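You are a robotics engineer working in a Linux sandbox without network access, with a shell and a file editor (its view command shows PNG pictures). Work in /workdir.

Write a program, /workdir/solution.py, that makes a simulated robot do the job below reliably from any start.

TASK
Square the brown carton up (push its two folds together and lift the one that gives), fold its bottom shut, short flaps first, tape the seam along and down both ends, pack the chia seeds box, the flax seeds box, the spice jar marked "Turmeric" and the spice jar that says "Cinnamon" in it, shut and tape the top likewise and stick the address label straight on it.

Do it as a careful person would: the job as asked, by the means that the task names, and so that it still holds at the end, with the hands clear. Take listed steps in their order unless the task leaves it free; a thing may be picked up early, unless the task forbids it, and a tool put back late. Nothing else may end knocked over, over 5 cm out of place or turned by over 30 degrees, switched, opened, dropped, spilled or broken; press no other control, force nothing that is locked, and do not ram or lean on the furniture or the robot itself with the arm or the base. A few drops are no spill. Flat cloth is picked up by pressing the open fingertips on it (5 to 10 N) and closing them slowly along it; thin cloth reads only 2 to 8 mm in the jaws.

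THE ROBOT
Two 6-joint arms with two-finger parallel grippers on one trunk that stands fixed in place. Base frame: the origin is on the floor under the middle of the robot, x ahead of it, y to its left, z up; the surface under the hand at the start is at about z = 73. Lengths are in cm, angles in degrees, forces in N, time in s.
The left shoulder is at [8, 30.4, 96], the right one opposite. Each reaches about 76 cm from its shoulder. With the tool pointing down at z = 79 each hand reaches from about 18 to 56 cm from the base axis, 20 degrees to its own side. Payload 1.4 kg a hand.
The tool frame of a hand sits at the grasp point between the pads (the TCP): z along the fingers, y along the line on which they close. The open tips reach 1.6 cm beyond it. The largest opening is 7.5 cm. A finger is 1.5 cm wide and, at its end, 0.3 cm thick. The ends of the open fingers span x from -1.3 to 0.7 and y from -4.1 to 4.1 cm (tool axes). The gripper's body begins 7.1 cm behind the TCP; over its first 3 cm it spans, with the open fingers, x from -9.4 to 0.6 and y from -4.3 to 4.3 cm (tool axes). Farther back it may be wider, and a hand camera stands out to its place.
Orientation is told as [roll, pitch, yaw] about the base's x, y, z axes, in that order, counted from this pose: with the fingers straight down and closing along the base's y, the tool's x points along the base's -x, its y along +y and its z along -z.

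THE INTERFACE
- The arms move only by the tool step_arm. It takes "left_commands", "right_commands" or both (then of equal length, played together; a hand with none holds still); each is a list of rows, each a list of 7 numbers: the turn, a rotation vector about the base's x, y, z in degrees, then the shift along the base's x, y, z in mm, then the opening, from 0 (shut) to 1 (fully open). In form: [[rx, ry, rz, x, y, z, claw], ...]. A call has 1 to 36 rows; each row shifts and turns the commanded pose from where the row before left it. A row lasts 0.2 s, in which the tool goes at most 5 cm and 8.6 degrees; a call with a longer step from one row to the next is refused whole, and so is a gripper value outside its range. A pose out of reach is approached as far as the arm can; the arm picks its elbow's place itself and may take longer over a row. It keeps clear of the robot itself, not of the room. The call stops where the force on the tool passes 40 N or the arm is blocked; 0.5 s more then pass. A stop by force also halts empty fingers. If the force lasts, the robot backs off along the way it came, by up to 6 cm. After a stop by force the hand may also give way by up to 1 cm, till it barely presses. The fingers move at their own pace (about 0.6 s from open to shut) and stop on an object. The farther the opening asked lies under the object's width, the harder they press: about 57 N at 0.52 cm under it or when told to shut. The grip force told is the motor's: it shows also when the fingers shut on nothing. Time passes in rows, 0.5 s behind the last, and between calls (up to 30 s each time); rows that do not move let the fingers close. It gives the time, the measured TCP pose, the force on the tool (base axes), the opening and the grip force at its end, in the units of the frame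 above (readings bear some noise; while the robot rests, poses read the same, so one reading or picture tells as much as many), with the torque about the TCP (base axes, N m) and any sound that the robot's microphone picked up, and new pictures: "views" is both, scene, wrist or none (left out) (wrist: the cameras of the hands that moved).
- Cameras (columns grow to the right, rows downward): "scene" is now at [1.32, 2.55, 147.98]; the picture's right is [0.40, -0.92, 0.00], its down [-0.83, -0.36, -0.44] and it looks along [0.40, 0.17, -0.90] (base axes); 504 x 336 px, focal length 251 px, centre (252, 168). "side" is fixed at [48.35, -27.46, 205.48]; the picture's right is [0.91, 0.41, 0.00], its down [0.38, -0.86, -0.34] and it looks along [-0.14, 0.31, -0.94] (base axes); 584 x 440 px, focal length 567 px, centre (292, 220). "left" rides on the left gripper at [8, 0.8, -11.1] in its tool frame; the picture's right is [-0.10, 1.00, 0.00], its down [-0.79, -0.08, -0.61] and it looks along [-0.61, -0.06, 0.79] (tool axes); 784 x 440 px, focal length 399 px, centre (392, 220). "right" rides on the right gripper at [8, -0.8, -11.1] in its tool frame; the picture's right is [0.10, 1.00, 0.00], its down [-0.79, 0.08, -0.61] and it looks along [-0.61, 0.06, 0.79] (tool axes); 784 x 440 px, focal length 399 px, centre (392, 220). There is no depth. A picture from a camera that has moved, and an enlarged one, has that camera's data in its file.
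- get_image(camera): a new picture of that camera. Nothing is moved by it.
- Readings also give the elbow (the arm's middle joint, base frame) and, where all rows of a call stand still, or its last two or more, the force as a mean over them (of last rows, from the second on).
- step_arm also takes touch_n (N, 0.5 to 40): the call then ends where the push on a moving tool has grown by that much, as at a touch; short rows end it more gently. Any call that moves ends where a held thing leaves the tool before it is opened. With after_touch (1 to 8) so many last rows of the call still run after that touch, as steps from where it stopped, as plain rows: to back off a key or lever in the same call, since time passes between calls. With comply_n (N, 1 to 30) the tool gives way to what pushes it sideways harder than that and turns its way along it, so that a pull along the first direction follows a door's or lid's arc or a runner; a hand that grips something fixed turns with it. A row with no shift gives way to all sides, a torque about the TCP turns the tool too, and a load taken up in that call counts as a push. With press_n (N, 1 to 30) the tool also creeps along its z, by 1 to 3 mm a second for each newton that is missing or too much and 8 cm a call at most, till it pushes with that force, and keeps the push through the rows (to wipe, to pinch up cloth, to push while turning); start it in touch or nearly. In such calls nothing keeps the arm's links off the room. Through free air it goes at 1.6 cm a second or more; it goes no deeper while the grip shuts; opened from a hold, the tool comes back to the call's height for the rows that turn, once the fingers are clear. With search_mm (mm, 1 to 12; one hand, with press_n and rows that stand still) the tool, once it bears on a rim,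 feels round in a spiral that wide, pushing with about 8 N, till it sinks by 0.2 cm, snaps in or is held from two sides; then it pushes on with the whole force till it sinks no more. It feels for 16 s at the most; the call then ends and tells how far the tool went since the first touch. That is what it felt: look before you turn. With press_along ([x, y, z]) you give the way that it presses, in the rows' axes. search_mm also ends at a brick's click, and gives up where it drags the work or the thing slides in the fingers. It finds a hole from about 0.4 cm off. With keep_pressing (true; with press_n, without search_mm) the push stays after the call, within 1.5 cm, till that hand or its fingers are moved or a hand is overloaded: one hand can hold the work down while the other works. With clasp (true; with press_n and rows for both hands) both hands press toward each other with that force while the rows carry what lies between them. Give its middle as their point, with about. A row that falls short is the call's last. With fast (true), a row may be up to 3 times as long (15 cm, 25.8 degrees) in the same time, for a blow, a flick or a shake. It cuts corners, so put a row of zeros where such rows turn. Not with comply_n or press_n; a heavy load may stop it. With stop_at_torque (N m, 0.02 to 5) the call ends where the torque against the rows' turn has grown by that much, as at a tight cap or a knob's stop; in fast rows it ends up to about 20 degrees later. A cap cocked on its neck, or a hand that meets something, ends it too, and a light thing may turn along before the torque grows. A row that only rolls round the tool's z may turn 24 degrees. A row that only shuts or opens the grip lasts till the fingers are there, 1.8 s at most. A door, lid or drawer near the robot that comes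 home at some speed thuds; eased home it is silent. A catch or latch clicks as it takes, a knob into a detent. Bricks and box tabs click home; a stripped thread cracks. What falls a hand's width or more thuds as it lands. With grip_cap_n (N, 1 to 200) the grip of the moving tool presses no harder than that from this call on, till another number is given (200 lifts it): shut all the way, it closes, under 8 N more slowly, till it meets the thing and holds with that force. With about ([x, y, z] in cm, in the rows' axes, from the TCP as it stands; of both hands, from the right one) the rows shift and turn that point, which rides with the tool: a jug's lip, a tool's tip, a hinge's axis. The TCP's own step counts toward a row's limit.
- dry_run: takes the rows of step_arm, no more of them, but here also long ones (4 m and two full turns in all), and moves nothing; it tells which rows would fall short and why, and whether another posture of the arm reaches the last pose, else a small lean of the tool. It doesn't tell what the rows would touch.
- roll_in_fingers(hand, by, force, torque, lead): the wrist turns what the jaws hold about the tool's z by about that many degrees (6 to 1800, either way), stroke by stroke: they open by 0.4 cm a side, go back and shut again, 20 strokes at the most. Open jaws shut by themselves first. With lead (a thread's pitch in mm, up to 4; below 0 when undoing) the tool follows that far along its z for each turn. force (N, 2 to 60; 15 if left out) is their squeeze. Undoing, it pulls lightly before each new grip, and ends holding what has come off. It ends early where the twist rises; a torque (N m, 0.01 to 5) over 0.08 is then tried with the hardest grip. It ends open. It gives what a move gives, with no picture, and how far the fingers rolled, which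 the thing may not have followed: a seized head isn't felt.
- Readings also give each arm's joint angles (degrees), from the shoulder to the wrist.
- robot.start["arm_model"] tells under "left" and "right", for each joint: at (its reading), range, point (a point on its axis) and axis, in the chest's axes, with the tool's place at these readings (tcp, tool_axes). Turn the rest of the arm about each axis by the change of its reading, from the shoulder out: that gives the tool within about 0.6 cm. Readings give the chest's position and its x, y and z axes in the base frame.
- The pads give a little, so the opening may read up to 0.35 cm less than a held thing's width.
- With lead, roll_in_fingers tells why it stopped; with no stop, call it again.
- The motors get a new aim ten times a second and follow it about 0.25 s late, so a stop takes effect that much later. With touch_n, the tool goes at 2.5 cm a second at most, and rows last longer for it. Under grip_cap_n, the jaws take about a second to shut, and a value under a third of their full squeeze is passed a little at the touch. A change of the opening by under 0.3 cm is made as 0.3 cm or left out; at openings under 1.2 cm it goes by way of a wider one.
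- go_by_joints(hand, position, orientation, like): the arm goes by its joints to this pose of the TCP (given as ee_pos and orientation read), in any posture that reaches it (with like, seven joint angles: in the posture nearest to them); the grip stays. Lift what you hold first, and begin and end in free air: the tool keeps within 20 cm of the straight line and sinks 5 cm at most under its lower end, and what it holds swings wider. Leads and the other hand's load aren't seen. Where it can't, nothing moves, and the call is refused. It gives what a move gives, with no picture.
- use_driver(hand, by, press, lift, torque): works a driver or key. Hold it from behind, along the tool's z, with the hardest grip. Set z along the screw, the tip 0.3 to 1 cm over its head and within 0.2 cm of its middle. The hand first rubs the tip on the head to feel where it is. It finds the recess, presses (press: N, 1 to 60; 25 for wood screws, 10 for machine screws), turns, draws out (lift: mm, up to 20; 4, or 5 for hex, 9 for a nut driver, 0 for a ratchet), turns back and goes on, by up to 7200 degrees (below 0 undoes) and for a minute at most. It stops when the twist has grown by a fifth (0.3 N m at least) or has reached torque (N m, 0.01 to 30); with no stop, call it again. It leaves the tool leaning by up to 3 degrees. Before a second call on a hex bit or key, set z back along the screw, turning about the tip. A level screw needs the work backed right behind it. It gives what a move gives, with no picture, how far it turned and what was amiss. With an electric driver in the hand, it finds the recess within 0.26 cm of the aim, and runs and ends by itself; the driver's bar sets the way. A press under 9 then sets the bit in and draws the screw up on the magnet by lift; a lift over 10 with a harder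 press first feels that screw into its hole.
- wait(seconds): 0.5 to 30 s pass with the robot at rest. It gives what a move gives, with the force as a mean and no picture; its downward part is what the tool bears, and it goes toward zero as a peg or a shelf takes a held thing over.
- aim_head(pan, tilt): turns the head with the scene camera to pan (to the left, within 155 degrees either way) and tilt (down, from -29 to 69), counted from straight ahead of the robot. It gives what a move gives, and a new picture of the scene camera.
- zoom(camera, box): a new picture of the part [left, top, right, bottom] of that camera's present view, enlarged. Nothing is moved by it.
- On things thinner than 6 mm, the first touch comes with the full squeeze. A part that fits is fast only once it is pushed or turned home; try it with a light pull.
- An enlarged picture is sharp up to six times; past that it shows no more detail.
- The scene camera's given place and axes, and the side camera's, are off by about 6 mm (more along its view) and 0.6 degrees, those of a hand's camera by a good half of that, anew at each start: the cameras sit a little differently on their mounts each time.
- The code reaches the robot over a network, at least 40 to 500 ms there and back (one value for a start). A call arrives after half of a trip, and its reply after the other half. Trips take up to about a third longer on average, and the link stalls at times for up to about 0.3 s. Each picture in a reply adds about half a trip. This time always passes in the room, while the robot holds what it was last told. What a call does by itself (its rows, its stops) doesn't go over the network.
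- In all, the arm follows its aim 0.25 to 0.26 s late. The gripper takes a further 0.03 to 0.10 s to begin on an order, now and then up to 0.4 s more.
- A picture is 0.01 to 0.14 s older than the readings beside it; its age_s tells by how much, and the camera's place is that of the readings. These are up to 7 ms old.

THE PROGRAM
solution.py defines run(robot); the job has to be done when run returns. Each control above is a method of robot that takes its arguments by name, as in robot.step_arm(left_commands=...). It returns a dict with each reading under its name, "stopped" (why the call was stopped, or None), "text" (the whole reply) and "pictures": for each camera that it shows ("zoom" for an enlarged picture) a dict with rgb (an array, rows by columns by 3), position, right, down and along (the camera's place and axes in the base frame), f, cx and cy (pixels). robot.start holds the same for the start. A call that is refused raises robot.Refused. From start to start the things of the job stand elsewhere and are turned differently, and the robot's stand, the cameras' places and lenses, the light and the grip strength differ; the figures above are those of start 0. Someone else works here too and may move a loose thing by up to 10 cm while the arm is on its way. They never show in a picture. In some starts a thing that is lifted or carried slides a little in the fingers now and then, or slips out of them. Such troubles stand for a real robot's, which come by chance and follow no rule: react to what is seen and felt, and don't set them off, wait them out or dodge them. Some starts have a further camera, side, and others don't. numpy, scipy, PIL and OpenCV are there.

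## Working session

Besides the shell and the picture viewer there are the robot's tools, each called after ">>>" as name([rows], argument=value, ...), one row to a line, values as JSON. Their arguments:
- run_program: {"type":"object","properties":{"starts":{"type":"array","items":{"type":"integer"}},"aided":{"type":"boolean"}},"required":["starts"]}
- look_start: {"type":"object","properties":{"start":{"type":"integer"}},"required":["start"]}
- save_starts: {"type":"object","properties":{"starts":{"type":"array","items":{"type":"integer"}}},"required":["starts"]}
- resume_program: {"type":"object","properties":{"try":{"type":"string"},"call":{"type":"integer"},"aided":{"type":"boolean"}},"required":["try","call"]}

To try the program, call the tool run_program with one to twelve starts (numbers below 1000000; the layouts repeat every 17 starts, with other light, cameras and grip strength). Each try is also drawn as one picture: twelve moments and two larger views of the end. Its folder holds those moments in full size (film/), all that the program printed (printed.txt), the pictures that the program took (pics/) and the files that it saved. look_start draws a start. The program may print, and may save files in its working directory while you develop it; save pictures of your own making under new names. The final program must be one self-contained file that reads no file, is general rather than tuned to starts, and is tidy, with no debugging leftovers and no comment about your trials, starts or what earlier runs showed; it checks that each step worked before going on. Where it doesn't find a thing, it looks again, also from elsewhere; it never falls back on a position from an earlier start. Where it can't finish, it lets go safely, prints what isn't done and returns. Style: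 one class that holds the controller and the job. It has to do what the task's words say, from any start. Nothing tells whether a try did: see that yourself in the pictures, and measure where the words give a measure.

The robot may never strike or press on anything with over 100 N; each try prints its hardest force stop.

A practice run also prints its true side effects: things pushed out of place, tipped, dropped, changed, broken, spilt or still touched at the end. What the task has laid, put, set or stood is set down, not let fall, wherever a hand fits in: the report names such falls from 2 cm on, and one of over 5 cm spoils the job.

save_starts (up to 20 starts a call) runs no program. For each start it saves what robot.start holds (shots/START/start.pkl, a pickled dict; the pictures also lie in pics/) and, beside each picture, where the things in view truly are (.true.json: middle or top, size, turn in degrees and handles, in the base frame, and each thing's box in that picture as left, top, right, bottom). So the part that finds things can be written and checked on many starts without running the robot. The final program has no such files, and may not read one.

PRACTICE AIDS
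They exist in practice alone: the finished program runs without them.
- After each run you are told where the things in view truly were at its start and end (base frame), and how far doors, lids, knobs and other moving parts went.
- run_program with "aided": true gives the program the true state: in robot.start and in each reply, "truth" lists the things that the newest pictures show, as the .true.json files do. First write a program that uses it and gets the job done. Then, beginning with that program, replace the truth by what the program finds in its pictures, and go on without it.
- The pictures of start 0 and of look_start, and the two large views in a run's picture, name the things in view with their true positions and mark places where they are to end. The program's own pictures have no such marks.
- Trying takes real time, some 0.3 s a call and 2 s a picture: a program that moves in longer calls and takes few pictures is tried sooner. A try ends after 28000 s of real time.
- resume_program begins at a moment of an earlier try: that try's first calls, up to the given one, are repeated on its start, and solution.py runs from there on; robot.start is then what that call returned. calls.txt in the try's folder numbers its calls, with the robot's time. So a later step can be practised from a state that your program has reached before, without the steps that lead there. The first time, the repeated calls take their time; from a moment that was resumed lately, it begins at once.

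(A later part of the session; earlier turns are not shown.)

View /workdir/view/a.png

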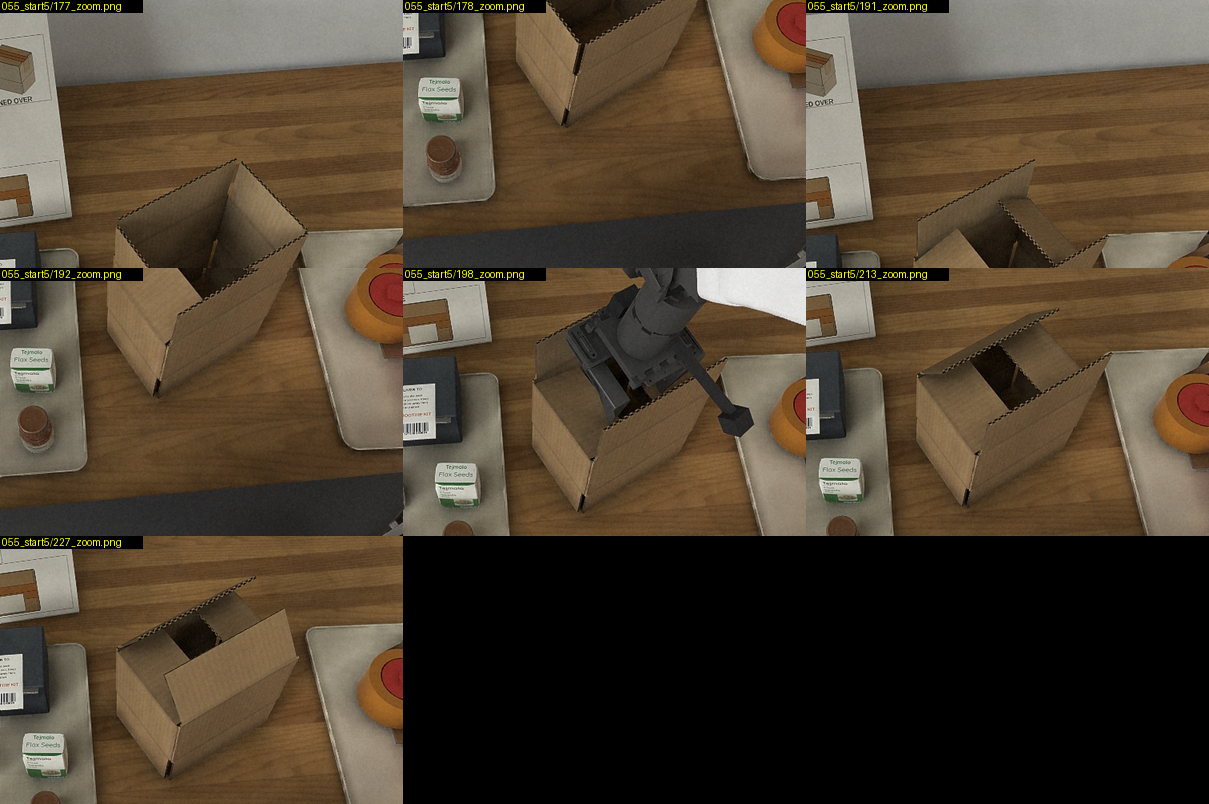

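```bash
cd /workdir && cat > src/j_gun.py <<'E'

    # ------------------------------------------------------------ the tape gun

    def look_for_gun(self):
        points = corners(slab(self.solids['trays'][1][0], (46, 46), 4))
        self.clear_view(np.concatenate([corners(solid) for solid in self.solids['tape gun']]))
        picture = self.look(points)
        self.take_tone_of_wood(picture)
        self.find_gun(picture)

    def gun_ways(self, places, camera_side):
        """For places (x, y, yaw) of the lying gun and for several grips: poses over the handle and at it, and a rating."""
        lean, place = ([TAPING_LEAN], [-5.8]) if camera_side > 0 else grid([15, 28, 40], [-7.3])
        grips = gun_grip(camera_side, np.array(lean), np.array(place))
        frames = standing(*np.transpose(places), GUN_LEVEL)[:, None] @ grips
        ways = shift([8 * Z, 3 * Z, 0 * Z]) @ frames[:, :, None]
        rating = self.rate('right', ways.reshape(-1, 3, 4, 4), self.obstacles(['tape gun']), opening=5, tips=4)
        return ways, rating.reshape(ways.shape[:2]), grips

    def take_gun(self, camera_side):
        """Takes the gun by its handle and lifts it, with the hand's camera towards its nose (1) or away (-1)."""
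        place = self.things['tape gun']
        (ways,), (rating,), grips = self.gun_ways([place], camera_side)
        index = self.best('take the tape gun', rating)
        way = ways[index]
        self.travel('right', way[0], 5, hold=0)
        self.move('right', *way[1:], step=1, hold=2)
        self.grip('right', 0, hold=6, grip_cap_n=200)
        if not 1.6 < self.width('right') < 2.8:
            self.grip('right', 5)
            self.move('right', way[0])
            raise Trouble('did not get hold of the tape gun')
        grip = np.linalg.inv(standing(*place, GUN_LEVEL)) @ self.hand_pose('right')
        grip[1, 3] = grips[index][1, 3]
        self.load['right'] = gun_load(grip)
        self.solids['tape gun'] = []
        self.move('right', way[1], way[0], step=1.2)

    def measure_gun(self):
        """Corrects how the gun sits in the hand, from the head's view of it. Returns how well it fits."""
        held, hand = self.load['right']['frame'], self.hand_pose('right')
        picture = self.look(np.concatenate([corners(solid) for solid in gun_solids(hand @ held)]))

        def changed(values):
            return shift(values[:3]) @ pose(spin(values[3:])) @ held

        guesses = [(0, 0, 0, 0, angle, 0) for angle in (0, -6, 6, -14, 14)]
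        values, quality = fit_best([picture], lambda v: gun_model(hand @ changed(v)), guesses, (.5, .3, .3, 1.2, 4, 1.2), keep=2)
        self.note('gun', values, quality)
        self.load['right'] = gun_load(np.linalg.inv(changed(values)))
        return quality

    def lay_gun(self, place):
        """Lays the held gun down at a place (x, y, yaw)."""
        frame = standing(*place, GUN_LEVEL)
        down = frame @ np.linalg.inv(self.load['right']['frame'])
        self.travel('right', shift(6 * Z) @ down, hold=0)
        self.move('right', shift(1.5 * Z) @ down, shift(-.3 * Z) @ down, step=.7, hold=2)
        self.load['right'] = None
        self.move('right', down)
        self.grip('right', 5)
        self.things['tape gun'], self.solids['tape gun'] = np.array(place), gun_solids(frame)
        self.move('right', shift(8 * Z) @ down, hold=0)

    def turn_gun_for_taping(self):
        """Turns the gun on its tray until the wrist can take it with its camera towards the nose."""
        x, y, yaw = self.things['tape gun']
        if self.gun_ways([(x, y, yaw)], 1)[1].max() > .3:
            return
        tray = self.solids['trays'][1][0]
        places = np.column_stack(grid(tray[0, 3] + np.array([-3, 0, 3]), tray[1, 3] + np.array([-2, 0]), np.arange(0, 70, 5)))
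        rating = np.minimum(self.gun_ways(places, 1)[1].max(1), self.gun_ways(places, -1)[1].max(1))
        place = places[self.best('turn the tape gun', rating, np.linalg.norm((places - (x, y, yaw)) * (.05, .05, .01), axis=1))]
        self.take_gun(-1)
        self.lay_gun(place)
        self.look_for_gun()
E
python3 - <<'E'
p='/workdir/src/b_models.py'; s=open(p).read()
s=s.replace("GUN_LEVEL, GUN_WEIGHT = TRAY_FLOOR + 2.9, 4.5","GUN_LEVEL, GUN_WEIGHT, TAPING_LEAN = TRAY_FLOOR + 2.9, 4.5, 20")
open(p,'w').write(s)
p='/workdir/src/j_tape.py'; s=open(p).read()
s='''
    # ------------------------------------------------------------ taping

    def roller_way(self, path):
        """Waypoints for the gun. A row has the roller's place along the seam and over it, the tilt and the push."""
        along, over, tilt, push_along, push_up = np.array(path, float).T
        top, held = carton_top(self.carton), self.load['right']['frame']
        frames = (top @ shift(np.outer(along, X) + np.outer(over, Z)) @ turn(Y, tilt) @ pose(np.column_stack([-Z, X, -Y]))
                  @ shift(-ROLLER) @ np.linalg.inv(held))
        pushes = np.outer(push_along, top[:3, 0]) + np.outer(push_up, Z)
        return [pushing(frame, push, apply(held, ROLLER)) for frame, push in zip(frames, pushes)]

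    def roller_place(self):
        """Where the roller is along the seam, across it and over it."""
        return apply(np.linalg.inv(carton_top(self.carton)) @ self.hand_pose('right') @ self.load['right']['frame'], ROLLER)

    def gun_sweep(self, way):
        """The balls that the right arm and the gun pass through on a way."""
        centres, radii = self.along('right', np.array([frame for frame, _ in way]))
        return centres.reshape(-1, 3), np.tile(radii, len(way))

    def hold_long_flaps(self, other):
        """Presses both long flaps shut with the left fingers near the seam's left end."""
        angles, openings = np.array([45, 60, 75, 90]), [7.5, 7.5, 6.8, 4.9, 3.8, 3.4]
        heights = np.r_[9, 6, 4.6 * cos(angles) + .1]
        lean, side = grid([35, 45, 55], [1, -1])
        grips = tool(np.outer(sin(lean), X) - np.outer(cos(lean), Z), -np.outer(side, X), np.zeros(3))
        aside = 3.2 * (sin(self.carton['upper'][NEAR]) - sin(self.carton['upper'][FAR]))
        tips = np.column_stack([np.full(6, -5), aside * np.array([1, 1, 1, .5, 0, 0]), heights])
        way = self.choose('hold the long flaps', 'left', carton_top(self.carton) @ shift(tips) @ grips[:, None],
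                          self.obstacles(['carton']), abs(lean - 45) / 20, opening=np.array(openings), other=other)
        self.travel('left', way[0], FULL_OPENING, hold=0)
        self.move('left', way[1], step=1.2)
        for frame, angle, opening in zip(way[2:], angles, openings[2:]):
            self.move('left', pushing(frame, -16 * sin(angle) * Z), opening=opening)
        self.carton, = self.with_flaps([90], NEAR, FAR)

    def hold_edge(self, other):
        """Moves the left fingertips from the seam to the far edge of the carton's top, and presses there."""
        place, lean, heading, roll = grid([-6, -2, 2, 6], [30, 45, 58], [-90, -65, -40, -15, 10], [0, 45, -45, 90, -90, 180])
        ahead = np.column_stack([cos(heading), sin(heading), 0 * heading])
        grips = tool(ahead * sin(lean)[:, None] - np.outer(cos(lean), Z), -ahead, np.outer(place, X) + (WIDTH / 2 - .9) * Y)
        ways = carton_top(self.carton) @ shift([(0, 0, 3.5), (0, 0, .3)]) @ (grips @ turn(Z, roll))[:, None]
        above, down = self.choose('steady the carton', 'left', ways, self.obstacles(), abs(lean - 30) / 40 + abs(place) / 15
                                  + abs(sin(roll)) / 5, opening=0, tips=4, other=other)
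        seam = self.aim['left'][0]
        self.move('left', seam, shift(3.5 * Z) @ seam)
        self.travel('left', above, 0, hold=0)
        self.move('left', down, pushing(down, -16 * Z), step=1)
        return down
'''
open(p,'w').write(s)
E
cat > dev/t4.py <<'E'
def run(robot):
    b = Dev(robot); b.verbose = True
    def gun(tag): print('  ', tag, 'mine', b.things['tape gun'], [(t['centre'], t['yaw'], t['tilt']) for t in b.true('red tape gun')])
    b.look_for_gun(); b.tell(); gun('found')
    b.turn_gun_for_taping(); b.tell(); gun('turned'); b.mark('turned')
    b.take_gun(1)
    ready = b.roller_way([(16, -3, 5, 0, 0)])[0][0]
    b.travel('right', ready, hold=3); b.mark('ready')
    g = b.hand_pose('right') @ b.load['right']['frame']; print(g[:3, 3], b.roller_place())
    b.measure_gun(); b.tell(); gun('held')
    g = b.hand_pose('right') @ b.load['right']['frame']; print(g[:3, 3], b.roller_place())
    b.mark('measured')
E
sed 's/b.verbose = True/b.verbose = True; b.stand(42.5,-16.5,-62,(40,90,35,90)); b.look_for_gun=lambda:0; b.measure_gun=lambda:0; b.width=lambda h:2.2/' dev/t4.py > /tmp/m3.py; python3 tools/mock3.py /tmp/m3.py 5 | cut -c1-200;  python3 tools/mock3.py /tmp/m3.py 0 1 2 3 4 6 7 8 9 10 11 12 13 | grep "turned\|TROUBLE\|why" | cut -c1-150; ./build dev/t4.py runs/055_start5/st_0187_long.pkl
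```

```text
   found mine [ 38.65 -49.55  -2.49] []
  take the tape gun ok 3/3  why right #0 1.00: margin 52@2 q=[-40.  28. 123.  17.  81. -37.] jump 11 room 2.6@2 (solid 2.6 ball 10/63 at [ 31. -48.  77.] box [ 39. -50.  73.] [12.  17.5  0.4]) z=[ 0.2
   turned mine [ 38.69 -49.75  20.  ] []
  take the tape gun ok 1/1  why right #0 1.00: margin 12@0 q=[-55.  22. 118.  35.  71. 106.] jump 11 room 1.8@2 (solid 1.8 ball 9/63 at [ 30. -52.  76.] box [ 39. -50.  73.] [12.  17.5  0.4]) z=[ 0.32
[ 54.56 -36.51 103.63] [18.09  2.37  0.02]
   held mine [ 38.69 -49.75  20.  ] []
[ 54.56 -36.51 103.63] [18.09  2.37  0.02]
5 mock ok t=56 cpu=0
  why right #2 -1.06: margin 9@2 q=[-50.   8. 166. -22.  60. -43.] jump 21 room -1.3@1 (solid -1.3 ball 49/63 at [ 10. -44.  83.] box [-8.  0. 85.] [2
  why right #1 -1.08: margin 17@2 q=[-43.   8. 158.  -7.  71. -40.] jump 17 room -1.3@2 (solid -1.3 ball 49/63 at [ 11. -44.  83.] box [-8.  0. 85.] [
0 TROUBLE found no way to take the tape gun ['turn_gun_for_taping', 'take_gun', 'best', 'best']
   turned mine [ 44.18 -48.51  25.  ] []
   turned mine [ 37.35 -45.12  20.  ] []
   turned mine [ 49.83 -50.57  30.  ] []
   turned mine [ 54.45 -42.76  40.  ] []
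   turned mine [ 43.05 -58.55  15.  ] []
   turned mine [ 38.73 -55.03  15.  ] []
   turned mine [ 38.2  -63.66  10.  ] []
   turned mine [ 44.29 -56.59  20.  ] []
   turned mine [ 40.77 -57.6   15.  ] []
   turned mine [ 44.41 -49.07  25.  ] []
   turned mine [ 40.98 -46.02  25.  ] []
   turned mine [ 49.91 -45.59  35.  ] []
```

```bash
cd /workdir && sed -i 's/grid(\[15, 28, 40\], \[-7.3\])/grid([28, 40, 15, 0, -10], [-7.3])/' src/j_gun.py && python3 tools/mock3.py /tmp/m3.py 0 | cut -c1-200; ./build dev/t4.py runs/055_start5/st_0187_long.pkl
```

```text
   found mine [ 31.89 -41.31   0.82] []
  take the tape gun ok 1/5  why right #4 1.00: margin 37@0 q=[-27.  16. 122.  51.  95. -28.] jump 11 room 1.4@2 (solid 1.4 ball 49/63 at [ 18. -44.  90.] box [-8.  0. 85.] [22.5 43.   4.8]) z=[-0.17 -
   turned mine [ 32.67 -43.88  15.  ] []
  take the tape gun ok 1/1  why right #0 1.00: margin 11@0 q=[-59.   3. 142.  29.  71. 107.] jump 15 room 1.8@2 (solid 1.8 ball 9/63 at [ 24. -45.  76.] box [ 36. -42.  73.] [12.  17.5  0.4]) z=[ 0.33
[ 54.56 -36.51 103.63] [18.09  2.37  0.02]
   held mine [ 32.67 -43.88  15.  ] []
[ 54.56 -36.51 103.63] [18.09  2.37  0.02]
0 mock ok t=56 cpu=0
```

>>> resume_program(try="055_start5", call=187, aided=true)

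```text
start 5: the program ran to its end; ended at 620 s after 29 calls; force stops 0; side effects: kit gun is still touched; picture: runs/056_start5/film.png
truly, at the start (base frame, cm): brown carton middle [34.4, -13.4, 73.2], turned -92.0 degrees; chia seeds box middle [36.9, 15.4, 77.2], turned -87.0 degrees; brown carton inside top [30.2, -13.3, 79.8], turned -92.0 degrees; flax seeds box middle [36.7, 4.7, 77.2], turned -96.0 degrees; spice jar middle [28.4, 15.4, 77.0], turned -81.0 degrees; spice jar middle [28.2, 4.9, 77.0], turned -99.0 degrees; address label middle [46.9, 10.1, 81.0], turned -91.0 degrees; lid middle [28.4, 15.4, 79.9], turned -81.0 degrees; lid middle [28.2, 4.9, 79.9], turned -99.0 degrees; brown carton left wall middle [34.5, -10.9, 73.8], turned to 2.0 degrees (shut 90.0, open 0.0); brown carton left bottom flap middle [26.7, -10.7, 73.8], turned to 0.0 degrees (shut 90.0, open 0.0); brown carton front bottom flap middle [26.3, -13.2, 73.2], turned to 0.0 degrees (shut 90.0, open 0.0); brown carton left top flap middle [42.2, -11.1, 73.8], turned to 0.0 degrees (shut 90.0, open 0.0); parcel parts tray middle [40.8, 10.2, 73.4], turned -91.0 degrees; brown carton front top flap middle [42.5, -13.6, 73.2], turned to 0.0 degrees (shut 90.0, open 0.0); brown carton back wall middle [34.1, -26.4, 74.0], turned to 178.0 degrees (shut 90.0, open 0.0)
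truly, at the end (base frame, cm): brown carton middle [37.3, -19.9, 84.4], turned -63.0 degrees; chia seeds box middle [36.9, 15.4, 77.2], turned -87.0 degrees; brown carton inside top [43.2, -16.9, 88.6], turned -63.0 degrees; flax seeds box middle [36.7, 4.7, 77.2], turned -96.0 degrees; spice jar middle [28.4, 15.4, 77.0], turned -81.0 degrees; spice jar middle [28.2, 4.9, 77.0], turned -99.0 degrees; address label middle [46.9, 10.1, 81.0], turned -91.0 degrees; red tape gun middle [53.5, -36.6, 100.5], turned 112.0 degrees; brown carton right bottom flap middle [45.9, -22.1, 89.1], turned to 85.0 degrees (shut 90.0, open 0.0); brown carton right wall middle [47.4, -25.1, 84.4], turned to 89.5 degrees (shut 90.0, open 0.0); brown carton back bottom flap middle [47.5, -14.7, 92.0], turned to 33.9 degrees (shut 90.0, open 0.0); brown carton front bottom flap middle [39.2, -18.9, 91.7], turned to 41.0 degrees (shut 90.0, open 0.0); brown carton back wall middle [49.2, -13.9, 84.4], turned to 90.5 degrees (shut 90.0, open 0.0); brown carton left bottom flap middle [40.5, -11.7, 89.1], turned to 85.9 degrees (shut 90.0, open 0.0); brown carton right top flap middle [47.4, -25.1, 76.7], turned to -0.0 degrees (shut 90.0, open 0.0); brown carton back top flap middle [49.1, -13.9, 76.3], turned to 0.9 degrees (shut 90.0, open 0.0)
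truly, parts that move: brown carton left wall turns from 90 (shut) to 0 (open) degrees: 2 at the start, 2 to 89.6 on the way, 89.5 at the end; brown carton left bottom flap turns from 90 (shut) to 0 (open) degrees: 0 at the start, 0 to 109.7 on the way, 85.9 at the end; brown carton front bottom flap turns from 90 (shut) to 0 (open) degrees: 0 at the start, -1.8 to 75.2 on the way, 41 at the end; brown carton left top flap turns from 90 (shut) to 0 (open) degrees: 0 at the start, 0 to 0.1 on the way, 0.1 at the end; brown carton front top flap turns from 90 (shut) to 0 (open) degrees: 0 at the start, 0 to 1.4 on the way, 0.5 at the end; brown carton back wall turns from 90 (shut) to 0 (open) degrees: 178 at the start, 90.4 to 178 on the way, 90.5 at the end; brown carton back bottom flap turns from 90 (shut) to 0 (open) degrees: 0.5 at the start, -2.2 to 74.6 on the way, 33.9 at the end; brown carton right bottom flap turns from 90 (shut) to 0 (open) degrees: -0 at the start, -0 to 103.5 on the way, 85 at the end
[192]  C=[37.3, -19.9, 84.4] yaw -63.0 tilt 90 frontB=41 rightB=85 rightW=90
   found mine [ 39.18 -47.88  -3.22] [([39.3, -48.0, 76.4], -3.0, 0)]
  take the tape gun ok 5/5  why right #0 1.00: margin 36@2 q=[-43.  21. 140.  -3.  73. -37.] jump 13 room 2.5@2 (solid 2.5 ball 10/63 at [ 31. -46.  77.] box [ 39. -49.  73.] [12.  17.5  0.4]) z=[ 0.47 -0.03 -0.88] x=[-0.88  0.05 -0.47]
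[208]  C=[37.3, -19.9, 84.4] yaw -63.0 tilt 90 frontB=41 rightB=85 rightW=90
   turned mine [ 39.37 -51.09  14.91] [([39.6, -51.2, 76.4], 15.0, 0)]
[208] turned t=596 real=30 cpu=3
  take the tape gun ok 1/1  why right #0 1.00: margin 11@0 q=[-57.  21. 121.  33.  71. 109.] jump 11 room 1.8@2 (solid 1.8 ball 9/63 at [ 31. -52.  76.] box [ 39. -49.  73.] [12.  17.5  0.4]) z=[ 0.33  0.09 -0.94] x=[0.91 0.24 0.34]
[214] ready t=619 real=54 cpu=3
[ 53.54 -36.61 100.58] [15.94  0.25 -2.59]
   gun [ 0.01 -0.08 -0.14  0.28  0.54 -0.27] 0.50
[216]  C=[37.3, -19.9, 84.4] yaw -63.0 tilt 90 backB=34 frontB=41 leftB=86 rightB=85 rightW=90
   held mine [ 39.37 -51.09  14.91] [([53.5, -36.6, 100.5], 112.0, 90)]
[ 53.42 -36.8  100.62] [16.14 -0.06 -2.59]
[216] measured t=619 real=56 cpu=4
```

```bash
cd /workdir
cat > dev/t5.py <<'E'
def run(robot):
    b = Dev(robot); b.verbose = True
    def go(tag, path, snap=False, **o):
        b.heard = ''
        b.move('right', *b.roller_way(path), **dict(dict(step=.6, hold=2), **o))
        print('  ', tag, b.roller_place(), np.array(b.reading['right_contact_force']) @ carton_top(b.carton)[:3, :3], b.heard, end=' '); b.tell()
        if snap: b.snap()
    A = b.roller_way([(13.5, -5, 5, 0, 0), (10.4, -5, 5, 0, 0), (9.6, 1.8, 5, 0, 0), (1, 1, 0, 0, 0)])
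    B = b.roller_way([(1, 1, 0, 0, 0), (-4, 1, -20, 0, 0), (-8.3, 1, -45, 0, 0), (-10.4, 1, -58, 0, 0), (-10.4, -5, -58, 0, 0), (-10.4, -5, -35, 0, 0)])
    b.hold_long_flaps(b.gun_sweep(A)); b.tell('held'); b.snap(); b.mark('held')
    go('near', [(12.5, -5, 5, 0, 0)], step=1.5)
    go('wall', [(10.4, -5, 5, 0, 0), (10.4, -5, 5, -5, 0)], hold=3)
    go('up', [(10.4, -.5, 5, -5, 0)])
    go('edge', [(10.1, .9, 5, -2, 1), (9.6, 1.7, 5, 0, 1), (8.2, 1.5, 5, -1, 0), (8.2, 1.05, 5, -1, -6)])
    go('mid', [(1, 1.05, 0, -1, -6)], True); b.mark('mid')
    b.hold_edge(b.gun_sweep(B)); b.tell('edge held'); b.mark('edge')
    go('far', [(-4, 1.05, -20, -1, -6), (-8.3, 1.05, -45, -1, -6)], True); b.mark('far')
E
sed 's/b.verbose = True/b.verbose = True; b.stand(42.5,-16.5,-62,(40,90,35,90)); b.load["right"]=gun_load(gun_grip(1,20,-5.8)); b.solids["tape gun"]=[]; b.travel("right",b.roller_way([(16,-3,5,0,0)])[0][0],0)/' dev/t5.py > /tmp/m3.py; python3 tools/mock3.py /tmp/m3.py 5 | cut -c1-200; ./build dev/t5.py runs/056_start5/st_0216_measured.pkl
```

```text
  hold the long flaps ok 3/6  why left #2 1.00: margin 55@0 q=[ 48.  28.  75.  33.  80. -10.] jump 7 room 3.9@5 (solid 10.4 ball 49/63 at [33.  2. 93.] box [36.  4. 77.] [2.7 1.7 3.6]) z=[ 0.33 -0.62 
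   near [14.61  2.63 -1.92] [0. 0. 0.]     wall [ 3.86  0.02 -2.74] [0. 0. 0.]     up [ 3.83 -0.01  1.9 ] [0. 0. 0.]     edge [ 7.53 -0.77  0.22] [0. 0. 0.]     mid [ 0.17 -1.22 -0.07] [0. 0. 0.]    s
   far [-11.03   0.97  -0.13] [0. 0. 0.]  5 mock ok t=72 cpu=0
```

>>> resume_program(try="056_start5", call=216, aided=true)

```text
start 5: the program ran to its end; ended at 676 s after 29 calls; force stops 0; side effects: kit gun is still touched; kit carton back bottom is still touched; picture: runs/057_start5/film.png
truly, at the start (base frame, cm): brown carton middle [34.4, -13.4, 73.2], turned -92.0 degrees; chia seeds box middle [36.9, 15.4, 77.2], turned -87.0 degrees; brown carton inside top [30.2, -13.3, 79.8], turned -92.0 degrees; flax seeds box middle [36.7, 4.7, 77.2], turned -96.0 degrees; spice jar middle [28.4, 15.4, 77.0], turned -81.0 degrees; spice jar middle [28.2, 4.9, 77.0], turned -99.0 degrees; address label middle [46.9, 10.1, 81.0], turned -91.0 degrees; lid middle [28.4, 15.4, 79.9], turned -81.0 degrees; lid middle [28.2, 4.9, 79.9], turned -99.0 degrees; brown carton left wall middle [34.5, -10.9, 73.8], turned to 2.0 degrees (shut 90.0, open 0.0); brown carton left bottom flap middle [26.7, -10.7, 73.8], turned to 0.0 degrees (shut 90.0, open 0.0); brown carton front bottom flap middle [26.3, -13.2, 73.2], turned to 0.0 degrees (shut 90.0, open 0.0); brown carton left top flap middle [42.2, -11.1, 73.8], turned to 0.0 degrees (shut 90.0, open 0.0); parcel parts tray middle [40.8, 10.2, 73.4], turned -91.0 degrees; brown carton front top flap middle [42.5, -13.6, 73.2], turned to 0.0 degrees (shut 90.0, open 0.0); brown carton back wall middle [34.1, -26.4, 74.0], turned to 178.0 degrees (shut 90.0, open 0.0)
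truly, at the end (base frame, cm): brown carton middle [37.2, -20.0, 84.4], turned -63.0 degrees; chia seeds box middle [36.9, 15.4, 77.2], turned -87.0 degrees; brown carton inside top [43.1, -16.9, 88.6], turned -63.0 degrees; flax seeds box middle [36.7, 4.7, 77.2], turned -96.0 degrees; spice jar middle [28.4, 15.4, 77.0], turned -81.0 degrees; spice jar middle [28.2, 4.9, 77.0], turned -99.0 degrees; address label middle [46.9, 10.1, 81.0], turned -91.0 degrees; brown carton left bottom flap middle [40.4, -11.7, 88.8], turned to 90.0 degrees (shut 90.0, open 0.0); brown carton back bottom flap middle [46.1, -15.4, 89.2], turned to 90.3 degrees (shut 90.0, open 0.0); red tape gun middle [36.0, -1.9, 101.6], turned -61.0 degrees; brown carton back wall middle [49.1, -13.9, 84.4], turned to 90.2 degrees (shut 90.0, open 0.0); brown carton left wall middle [38.9, -8.7, 84.4], turned to 89.8 degrees (shut 90.0, open 0.0); brown carton front bottom flap middle [40.1, -18.4, 89.2], turned to 90.4 degrees (shut 90.0, open 0.0); brown carton right bottom flap middle [45.8, -22.2, 88.8], turned to 90.0 degrees (shut 90.0, open 0.0); brown carton left top flap middle [38.9, -8.8, 76.7], turned to 0.1 degrees (shut 90.0, open 0.0); brown carton back top flap middle [49.0, -13.9, 76.3], turned to 0.5 degrees (shut 90.0, open 0.0)
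truly, parts that move: brown carton left wall turns from 90 (shut) to 0 (open) degrees: 2 at the start, 2 to 89.9 on the way, 89.8 at the end; brown carton left bottom flap turns from 90 (shut) to 0 (open) degrees: 0 at the start, 0 to 90 on the way, 90 at the end; brown carton front bottom flap turns from 90 (shut) to 0 (open) degrees: 0 at the start, 0 to 90.4 on the way, 90.4 at the end; brown carton left top flap turns from 90 (shut) to 0 (open) degrees: 0 at the start, 0 to 0.1 on the way, 0.1 at the end; brown carton front top flap turns from 90 (shut) to 0 (open) degrees: 0 at the start, 0 to 0.5 on the way, 0.5 at the end; brown carton back wall turns from 90 (shut) to 0 (open) degrees: 178 at the start, 90.1 to 178 on the way, 90.2 at the end; brown carton right bottom flap turns from 90 (shut) to 0 (open) degrees: 85 at the start, 85 to 90 on the way, 90 at the end; brown carton back bottom flap turns from 90 (shut) to 0 (open) degrees: 33.9 at the start, 33.9 to 90.4 on the way, 90.3 at the end
  hold the long flaps ok 3/6  why left #2 1.00: margin 48@0 q=[ 47.  32.  70.  35.  78. -11.] jump 7 room 3.9@5 (solid 10.5 ball 49/63 at [34.  2. 93.] box [37.  5. 77.] [2.7 1.7 3.6]) z=[ 0.32 -0.63 -0.71] x=[-0.32  0.63 -0.71]
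[224] held C=[37.1, -20.0, 84.4] yaw -63.0 tilt 90 backB=90 frontB=90 leftB=90 rightB=90
[225] held t=634 real=19 cpu=1
   near [12.53  0.05 -4.99] [ 0.32  0.85 -4.7 ]  [227]  C=[37.1, -20.0, 84.4] yaw -63.0 tilt 90 backB=90 frontB=90 leftB=90 rightB=90
   wall [10.05  0.08 -4.93] [ 4.87 -0.6  -3.  ] heard: rip [229]  C=[37.1, -20.0, 84.4] yaw -63.0 tilt 90 backB=90 frontB=90 leftB=90 rightB=90
   up [10.05 -0.1  -1.12] [ 5.78  0.95 -5.5 ] heard: rip [231]  C=[37.1, -20.0, 84.4] yaw -63.0 tilt 90 backB=90 frontB=90 leftB=90 rightB=90
   edge [ 6.9  -0.33  1.01] [-0.04  0.36  1.2 ] heard: rip [233]  C=[37.1, -20.0, 84.4] yaw -63.0 tilt 90 backB=90 frontB=90 leftB=90 rightB=90
   mid [ 0.25 -0.12  0.99] [-0.04  0.13  1.3 ] heard: rip, rip [235]  C=[37.1, -20.0, 84.4] yaw -63.0 tilt 90 backB=90 frontB=90 leftB=90 rightB=90
[236] mid t=649 real=51 cpu=1
  steady the carton ok 3/360  why left #47 0.40: margin 6@1 q=[ 28.  53.  64.  48.  46. 112.] jump 6 room 0.5@1 (solid 0.5 ball 8/63 at [46. -5. 90.] box [ 49. -14.  84.] [9.  0.2 4.8]) z=[-0.15 -0.69 -0.71] x=[-0.15 -0.69  0.71]
[241] edge held C=[37.1, -20.0, 84.4] yaw -63.0 tilt 90 backB=90 frontB=90 leftB=90 rightB=90
[241] edge t=665 real=76 cpu=1
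   far [-11.1    0.16  -1.61] [-1.42  0.74 -2.4 ] heard: rip, rip, rip, ripheard: rip, rip [244]  C=[37.2, -20.0, 84.4] yaw -63.0 tilt 90 backB=90 frontB=90 leftB=90 rightB=90
[245] far t=675 real=90 cpu=1
```

```bash
cd /workdir && ./last zoom 3 .85
```

```text
runs/057_start5
```

View /workdir/view/a.png

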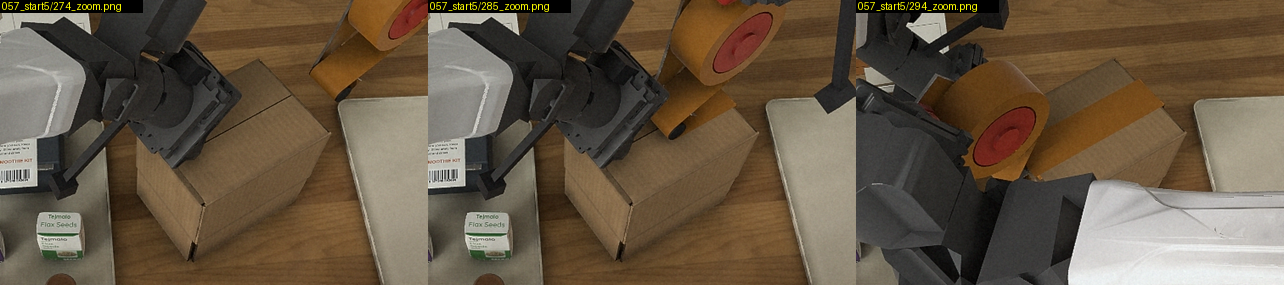

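```bash
cd /workdir && cat > dev/t6.py <<'E'
def run(robot):
    b = Dev(robot); b.verbose = True
    e = carton_top(b.carton)[:3, 0]; down = b.aim['left'][0]
    def go(tag, path, snap=False, **o):
        b.heard = ''
        b.follow({'right': b.roller_way(path), 'left': [pushing(down, -16 * Z - .7 * max(p[3], 0) * e) for p in path]}, **dict(dict(step=.6, hold=2), **o))
        g = np.linalg.inv(carton_top(b.carton)) @ b.hand_pose('right') @ b.load['right']['frame']
        print('  ', tag, b.roller_place(), 'tilt %.0f' % np.degrees(np.arctan2(-g[0, 0], -g[2, 0])), np.array(b.reading['right_contact_force']) @ carton_top(b.carton)[:3, :3], b.heard, end=' ')
        b.call('get_image', camera='left'); print([(t['centre'], t['yaw']) for t in b.true('brown carton')])
        if snap: b.snap()
    go('far', [(-4, 1.05, -20, 0, -6), (-7, 1.05, -45, 0, -6)])
    go('far2', [(-8.3, 1.05, -58, 0, -5)])
    go('over', [(-8.5, 1.3, -58, 0, 0), (-10.9, 1.3, -58, 0, 0), (-11, -1.2, -58, 0, 0)])
    go('wall', [(-10.4, -1.2, -58, 0, 0), (-10.4, -1.2, -58, 5, 0)], hold=3)
    go('down', [(-10.4, -5, -58, 5, 0)]); b.mark('down')
    for g in (-50, -42, -34, -26, -18):
        go(g, [(-10.4, -5, g, 5, 0)])
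        if 'snap' in b.heard: break
    go('off', [(-10.4, -5, g, 0, 0), (-14, -4, g, 0, 0)])
    go('up', [(-15, 6, g, 0, 0)], step=1.5)
    b.move('left', down, shift(4 * Z) @ down)
    b.park('left'); b.travel('right', b.roller_way([(22, 5, 5, 0, 0)])[0][0]); b.snap(4); b.mark('taped')
    b.call('get_image', camera='side')
E
./build dev/t6.py runs/057_start5/st_0241_edge.pkl
```

```text
(no output)
```

>>> resume_program(try="057_start5", call=241, aided=true)

```text
start 5: the program crashed; ended at 677 s after 4 calls; force stops 0; side effects: kit gun is still touched; kit carton back bottom is still touched; picture: runs/058_start5/film.png
truly, at the start (base frame, cm): brown carton middle [34.4, -13.4, 73.2], turned -92.0 degrees; chia seeds box middle [36.9, 15.4, 77.2], turned -87.0 degrees; brown carton inside top [30.2, -13.3, 79.8], turned -92.0 degrees; flax seeds box middle [36.7, 4.7, 77.2], turned -96.0 degrees; spice jar middle [28.4, 15.4, 77.0], turned -81.0 degrees; spice jar middle [28.2, 4.9, 77.0], turned -99.0 degrees; address label middle [46.9, 10.1, 81.0], turned -91.0 degrees; lid middle [28.4, 15.4, 79.9], turned -81.0 degrees; lid middle [28.2, 4.9, 79.9], turned -99.0 degrees; brown carton left wall middle [34.5, -10.9, 73.8], turned to 2.0 degrees (shut 90.0, open 0.0); brown carton left bottom flap middle [26.7, -10.7, 73.8], turned to 0.0 degrees (shut 90.0, open 0.0); brown carton front bottom flap middle [26.3, -13.2, 73.2], turned to 0.0 degrees (shut 90.0, open 0.0); brown carton left top flap middle [42.2, -11.1, 73.8], turned to 0.0 degrees (shut 90.0, open 0.0); parcel parts tray middle [40.8, 10.2, 73.4], turned -91.0 degrees; brown carton front top flap middle [42.5, -13.6, 73.2], turned to 0.0 degrees (shut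 90.0, open 0.0); brown carton back wall middle [34.1, -26.4, 74.0], turned to 178.0 degrees (shut 90.0, open 0.0)
truly, at the end (base frame, cm): brown carton middle [37.1, -20.0, 84.4], turned -63.0 degrees; chia seeds box middle [36.9, 15.4, 77.2], turned -87.0 degrees; brown carton inside top [43.1, -16.9, 88.6], turned -63.0 degrees; flax seeds box middle [36.7, 4.7, 77.2], turned -96.0 degrees; spice jar middle [28.4, 15.4, 77.0], turned -81.0 degrees; spice jar middle [28.2, 4.9, 77.0], turned -99.0 degrees; address label middle [46.9, 10.1, 81.0], turned -91.0 degrees; brown carton left bottom flap middle [40.4, -11.7, 88.8], turned to 90.0 degrees (shut 90.0, open 0.0); brown carton back bottom flap middle [46.1, -15.4, 89.2], turned to 90.3 degrees (shut 90.0, open 0.0); red tape gun middle [36.8, -4.0, 103.6], turned -62.0 degrees; brown carton back wall middle [49.1, -13.9, 84.4], turned to 90.2 degrees (shut 90.0, open 0.0); brown carton left wall middle [38.9, -8.7, 84.4], turned to 89.8 degrees (shut 90.0, open 0.0); brown carton front bottom flap middle [40.1, -18.4, 89.2], turned to 90.3 degrees (shut 90.0, open 0.0); brown carton right bottom flap middle [45.8, -22.2, 88.8], turned to 90.0 degrees (shut 90.0, open 0.0); brown carton left top flap middle [38.9, -8.8, 76.7], turned to 0.1 degrees (shut 90.0, open 0.0); brown carton back top flap middle [49.0, -13.9, 76.3], turned to 0.5 degrees (shut 90.0, open 0.0)
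truly, parts that move: brown carton left wall turns from 90 (shut) to 0 (open) degrees: 2 at the start, 2 to 89.9 on the way, 89.8 at the end; brown carton left bottom flap turns from 90 (shut) to 0 (open) degrees: 0 at the start, 0 to 90 on the way, 90 at the end; brown carton front bottom flap turns from 90 (shut) to 0 (open) degrees: 0 at the start, 0 to 90.4 on the way, 90.3 at the end; brown carton left top flap turns from 90 (shut) to 0 (open) degrees: 0 at the start, 0 to 0.1 on the way, 0.1 at the end; brown carton front top flap turns from 90 (shut) to 0 (open) degrees: 0 at the start, 0 to 0.5 on the way, 0.5 at the end; brown carton back wall turns from 90 (shut) to 0 (open) degrees: 178 at the start, 90.1 to 178 on the way, 90.2 at the end; brown carton right bottom flap turns from 90 (shut) to 0 (open) degrees: 85 at the start, 85 to 90 on the way, 90 at the end; brown carton back bottom flap turns from 90 (shut) to 0 (open) degrees: 33.9 at the start, 33.9 to 90.4 on the way, 90.3 at the end
er arm; short by 0.5 cm and 1.0 degrees)', "left joints allow a turn about the tool's z of: [70.0, 0.0]", "right joints allow a turn about the tool's z of: [150.0, -90.0]"]
   left now [28.5, 53.5, 0.0, 61.9, 51.3, 47.6, 111.8] F [1.0, 0.1, 15.7]
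[[  1.  28.  59.  67.  56.  60. 112.   5.]
 [  2.  28.  59.  67.  56.  60. 112.   5.]
 [  3.  28.  59.  67.  56.  60. 112.   5.]
 [  4.  28.  59.  67.  56.  60. 112.   5.]
 [  5.  28.  59.  67.  56.  60. 112.   5.]
 [  6.  28.  59.  67.  56.  60. 112.   5.]
 [  7.  28.  59.  67.  56.  60. 112.   5.]
 [  8.  28.  59.  67.  56.  60. 112.   5.]
 [  9.  28.  59.  67.  56.  60. 112.   5.]
 [ 10.  28.  59.  67.  56.  60. 112.   5.]
 [ 11.  28.  59.  67.  56.  60. 112.   5.]
 [ 12.  28.  59.  67.  56.  60. 112.   5.]]
   right now [71.5, -0.7, 0.0, 118.6, -8.7, 148.1, -31.0] F [-0.7, -2.5, 0.0]
[[  1.  70.  -3. 120.  -9. 144. -27.  21.]
 [  2.  71.  -2. 120. -10. 146. -28.  20.]
 [  3.  72.  -1. 119. -11. 147. -29.  20.]
 [  4.  73.   1. 119. -12. 148. -30.  20.]
 [  5.  73.   2. 119. -13. 149. -31.  20.]
 [  6.  74.   3. 119. -14. 150. -32.  20.]
 [  7.  75.   4. 118. -15. 151. -33.  20.]
 [  8.  75.   6. 118. -16. 152. -34.  20.]
 [  9.  76.   7. 118. -17. 153. -35.  20.]
 [ 10.  77.   8. 117. -18. 154. -36.  20.]
 [ 11.  77.   8. 117. -18. 154. -36.  20.]
 [ 12.  77.   8. 117. -18. 154. -36.  20.]]
Traceback (most recent call last):
  File "solution.py", line 1762, in run
    go('far2', [(-8.3, 1.05, -58, 0, -5)])
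    ~~^^^^^^^^^^^^^^^^^^^^^^^^^^^^^^^^^^^^
  File "solution.py", line 1756, in go
    b.follow({'right': b.roller_way(path), 'left': [pushing(down, -16 * Z - .7 * max(p[3], 0) * e) for p in path]}, **dict(dict(step=.6, hold=2), **o))
    ~~~~~~~~^^^^^^^^^^^^^^^^^^^^^^^^^^^^^^^^^^^^^^^^^^^^^^^^^^^^^^^^^^^^^^^^^^^^^^^^^^^^^^^^^^^^^^^^^^^^^^^^^^^^^^^^^^^^^^^^^^^^^^^^^^^^^^^^^^^^^^^^^^^
  File "solution.py", line 797, in follow
    reply = self.send(targets, options)
  File "solution.py", line 1716, in send
    s.sent = targets; return super().send(targets, options)
                             ~~~~~~~~~~~~^^^^^^^^^^^^^^^^^^
  File "solution.py", line 833, in send
    raise Trouble('an arm was stopped: ' + str(reply['stopped'] or 'out of reach'))
<run_path>.Trouble: an arm was stopped: out of reach
```

```bash
cd /workdir; head -c 900 runs/058_start5/printed.txt; grep -rh "other arm\|ther arm\|clear of" runs/*/printed.txt | cut -c1-330 | sort | uniq | head -8
```

```text
   far [-6.73 -0.19  1.19] tilt -45 [0.77 0.39 1.2 ] heard: rip, rip, ripheard: rip, rip [([37.1, -20.0, 84.4], -63.0)]
[245] STOP ['right hand out of reach, approached as far as the arm can: row 4 (row 4: the arm would meet the other arm; short by 0.5 cm and 1.0 degrees)', "left joints allow a turn about the tool's z of: [70.0, 0.0]", "right joints allow a turn about the tool's z of: [150.0, -90.0]"]
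   left now [28.5, 53.5, 0.0, 61.9, 51.3, 47.6, 111.8] F [1.0, 0.1, 15.7]
[[  1.  28.  59.  67.  56.  60. 112.   5.]
 [  2.  28.  59.  67.  56.  60. 112.   5.]
 [  3.  28.  59.  67.  56.  60. 112.   5.]
 [  4.  28.  59.  67.  56.  60. 112.   5.]
 [  5.  28.  59.  67.  56.  60. 112.   5.]
 [  6.  28.  59.  67.  56.  60. 112.   5.]
 [  7.  28.  59.  67.  56.  60. 112.   5.]
 [  8.  28.  59.  67.  56.  60. 112.   5.]
 [  9.  28.  59.  67.  56.  60. 112.   5.]
 [ 10.  28.  59.  67.  56.  60. 11[178] turned [-9.3  -0.34 -3.7 ] [-0.4 -4.7 -3.5] ['right hand out of reach, approached as far as the arm can: row 22 (row 22: the arm would meet the other arm; short by 0.4 cm and 1.0 degrees)', 'heard: snap']  C=[32.3, -25.5, 84.4] yaw -77.0 tilt 90 backB=90 frontB=90 leftB=90
[245] STOP ['right hand out of reach, approached as far as the arm can: row 4 (row 4: the arm would meet the other arm; short by 0.5 cm and 1.0 degrees)', "left joints allow a turn about the tool's z of: [70.0, 0.0]", "right joints allow a turn about the tool's z of: [150.0, -90.0]"]
```

```bash
cd /workdir && cat > /tmp/a.py <<'E'
import sys; sys.path.insert(0,'/workdir')
from S import *
def gap(ql,qr):
    cl,rl=arm_balls('left',np.array(ql,float),0,np.zeros((0,4))); cr,rr=arm_balls('right',np.array(qr,float),2,np.zeros((0,4)))
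    g=np.linalg.norm(cl[:,None]-cr[None],axis=-1)-rl[:,None]-rr[None]
    for k in np.argsort(g.ravel())[:3]:
        i,j=np.unravel_index(k,g.shape); print('  %.1f'%g[i,j],i,j,len(rl),cl[i].round(),cr[j].round())
print('cmd-cmd'); gap([28,59,67,56,60,112],[73,1,119,-12,148,-30])
print('now-cmd'); gap([28.5,53.5,61.9,51.3,47.6,111.8],[73,1,119,-12,148,-30])
E
python3 /tmp/a.py
```

```text
cmd-cmd
  3.7 58 32 63 [ 28.  18. 110.] [ 24.   9. 112.]
  3.7 58 24 63 [ 28.  18. 110.] [ 25.   9. 113.]
  3.9 57 24 63 [ 30.  17. 114.] [ 25.   9. 113.]
now-cmd
  3.5 58 32 63 [ 26.  19. 112.] [ 24.   9. 112.]
  3.5 58 24 63 [ 26.  19. 112.] [ 25.   9. 113.]
  4.3 57 24 63 [ 28.  18. 116.] [ 25.   9. 113.]
```

```bash
cd /workdir
cat > dev/t7.py <<'E'
import re
def run(robot):
    b = Dev(robot); rng = np.random.default_rng(1); out = []; none = np.zeros((0, 4))
    q0 = {h: inverse(h, b.told[h])[0] for h in SIDE}
    def pool(h):
        n = 8000
        fr = tool(unit(rng.uniform((-.3, -1.5, -1), (1.5, 1.5, 0), (n, 3))), rng.normal(size=(n, 3)), rng.uniform((28, -30, 80), (55, 12, 108), (n, 3)))
        a, slack = inverse(h, fr); return a[(np.minimum(a - LOWER, UPPER - a).min(1) > 14) & (slack > 2)]
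    P = {h: pool(h) for h in SIDE}
    def gap(ql, qr):
        cl, rl = arm_balls('left', ql, 4, none); cr, rr = arm_balls('right', qr, 4, none)
        return (np.linalg.norm(cl[..., :, None, :] - cr[..., None, :, :], axis=-1) - rl[:, None] - rr).min((-1, -2))
    while len(out) < 500:
        q = {h: P[h][rng.integers(len(P[h]))] for h in SIDE}
        if gap(q['left'], q['right']) > -2: continue
        t = np.linspace(0, 1, 101)[:, None]
        g = gap(*(q0[h] + (q[h] - q0[h]) * t for h in SIDE)); a = np.argmax(g < 11); c = np.argmax(g < -2)
        ts = np.r_[np.linspace(0, a / 100, 13)[1:], np.linspace(a / 100, c / 100, 25)[1:]][:, None]
        Q = {h: q0[h] + (q[h] - q0[h]) * ts for h in SIDE}; rows = {}
        for h in SIDE:
            fr = forward(h, Q[h])[0]; be = np.concatenate([b.told[h][None], fr[:-1]])
            rows[h + '_commands'] = np.c_[between(be, fr), 10 * (fr - be)[:, :3, 3], np.full(36, .53)].tolist()
        try: text = robot.dry_run(**rows)['text']
        except robot.Refused as e: text = 'REFUSED ' + str(e)
        out.append((Q, text))
        if len(out) < 3: print(text[:500])
    keep('dry', out)
E
./build dev/t7.py runs/052_start3/st_0051_survey.pkl
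```

```text
(no output)
```

>>> resume_program(try="052_start3", call=51)

```text
start 3: the program ran to its end; ended at 337 s after 500 calls; force stops 0; side effects: none; picture: runs/059_start3/film.png
truly, at the start (base frame, cm): brown carton middle [47.2, -14.4, 73.2], turned -86.0 degrees; chia seeds box middle [43.1, 16.8, 77.2], turned -76.0 degrees; brown carton inside top [43.0, -14.6, 79.8], turned -86.0 degrees; flax seeds box middle [45.0, 6.3, 77.2], turned -85.0 degrees; spice jar middle [34.7, 15.1, 77.0], turned -70.0 degrees; spice jar middle [36.6, 4.7, 77.0], turned -88.0 degrees; address label middle [53.9, 13.5, 81.0], turned -80.0 degrees; lid middle [34.7, 15.1, 79.9], turned -70.0 degrees; lid middle [36.6, 4.7, 79.9], turned -88.0 degrees; brown carton left bottom flap middle [39.3, -12.3, 73.8], turned to 0.0 degrees (shut 90.0, open 0.0); brown carton front bottom flap middle [39.1, -14.9, 73.2], turned to 0.0 degrees (shut 90.0, open 0.0); parcel parts tray middle [47.9, 12.4, 73.4], turned -80.0 degrees; brown carton left wall middle [47.1, -11.9, 73.8], turned to 2.0 degrees (shut 90.0, open 0.0); brown carton back bottom flap middle [39.9, -27.8, 74.0], turned to 0.0 degrees (shut 90.0, open 0.0); label feeder middle [57.7, 14.1, 77.2], turned -80.0 degrees; brown carton back wall middle [48.0, -27.3, 74.0], turned to 178.0 degrees (shut 90.0, open 0.0)
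truly, at the end (base frame, cm): brown carton middle [47.2, -14.4, 73.2], turned -86.0 degrees; chia seeds box middle [43.1, 16.8, 77.2], turned -76.0 degrees; brown carton inside top [43.0, -14.6, 79.8], turned -86.0 degrees; flax seeds box middle [45.0, 6.3, 77.2], turned -85.0 degrees; spice jar middle [34.7, 15.1, 77.0], turned -70.0 degrees; spice jar middle [36.6, 4.7, 77.0], turned -88.0 degrees; address label middle [53.9, 13.5, 81.0], turned -80.0 degrees; parcel fittings tray middle [48.9, -50.4, 73.4], turned -89.0 degrees; red tape gun middle [48.7, -49.9, 76.4], turned 1.0 degrees; brown carton right bottom flap middle [40.5, -30.3, 73.4], turned to -0.0 degrees (shut 90.0, open 0.0); brown carton back bottom flap middle [39.9, -27.8, 74.0], turned to 0.0 degrees (shut 90.0, open 0.0)
truly, parts that move: brown carton left bottom flap turns from 90 (shut) to 0 (open) degrees: 0 at the start, 0 to 0 on the way, 0 at the end; brown carton front bottom flap turns from 90 (shut) to 0 (open) degrees: 0 at the start, 0 to 0 on the way, 0 at the end; brown carton left wall turns from 90 (shut) to 0 (open) degrees: 2 at the start, 2 to 2 on the way, 2 at the end; brown carton back bottom flap turns from 90 (shut) to 0 (open) degrees: 0 at the start, 0 to 0 on the way, 0 at the end; brown carton back wall turns from 90 (shut) to 0 (open) degrees: 178 at the start, 178 to 178 on the way, 178 at the end; brown carton left top flap turns from 90 (shut) to 0 (open) degrees: 0 at the start, 0 to 0 on the way, 0 at the end; brown carton front top flap turns from 90 (shut) to 0 (open) degrees: 0 at the start, 0 to 0 on the way, 0 at the end; brown carton back top flap turns from 90 (shut) to 0 (open) degrees: 0 at the start, 0 to 0 on the way, 0 at the end
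right hand would fall short: row 34 (row 34: the arm would meet the other arm; short by 0.4 cm and 1.0 degrees; another posture of the arm reaches the last pose)
every row is in reach
```

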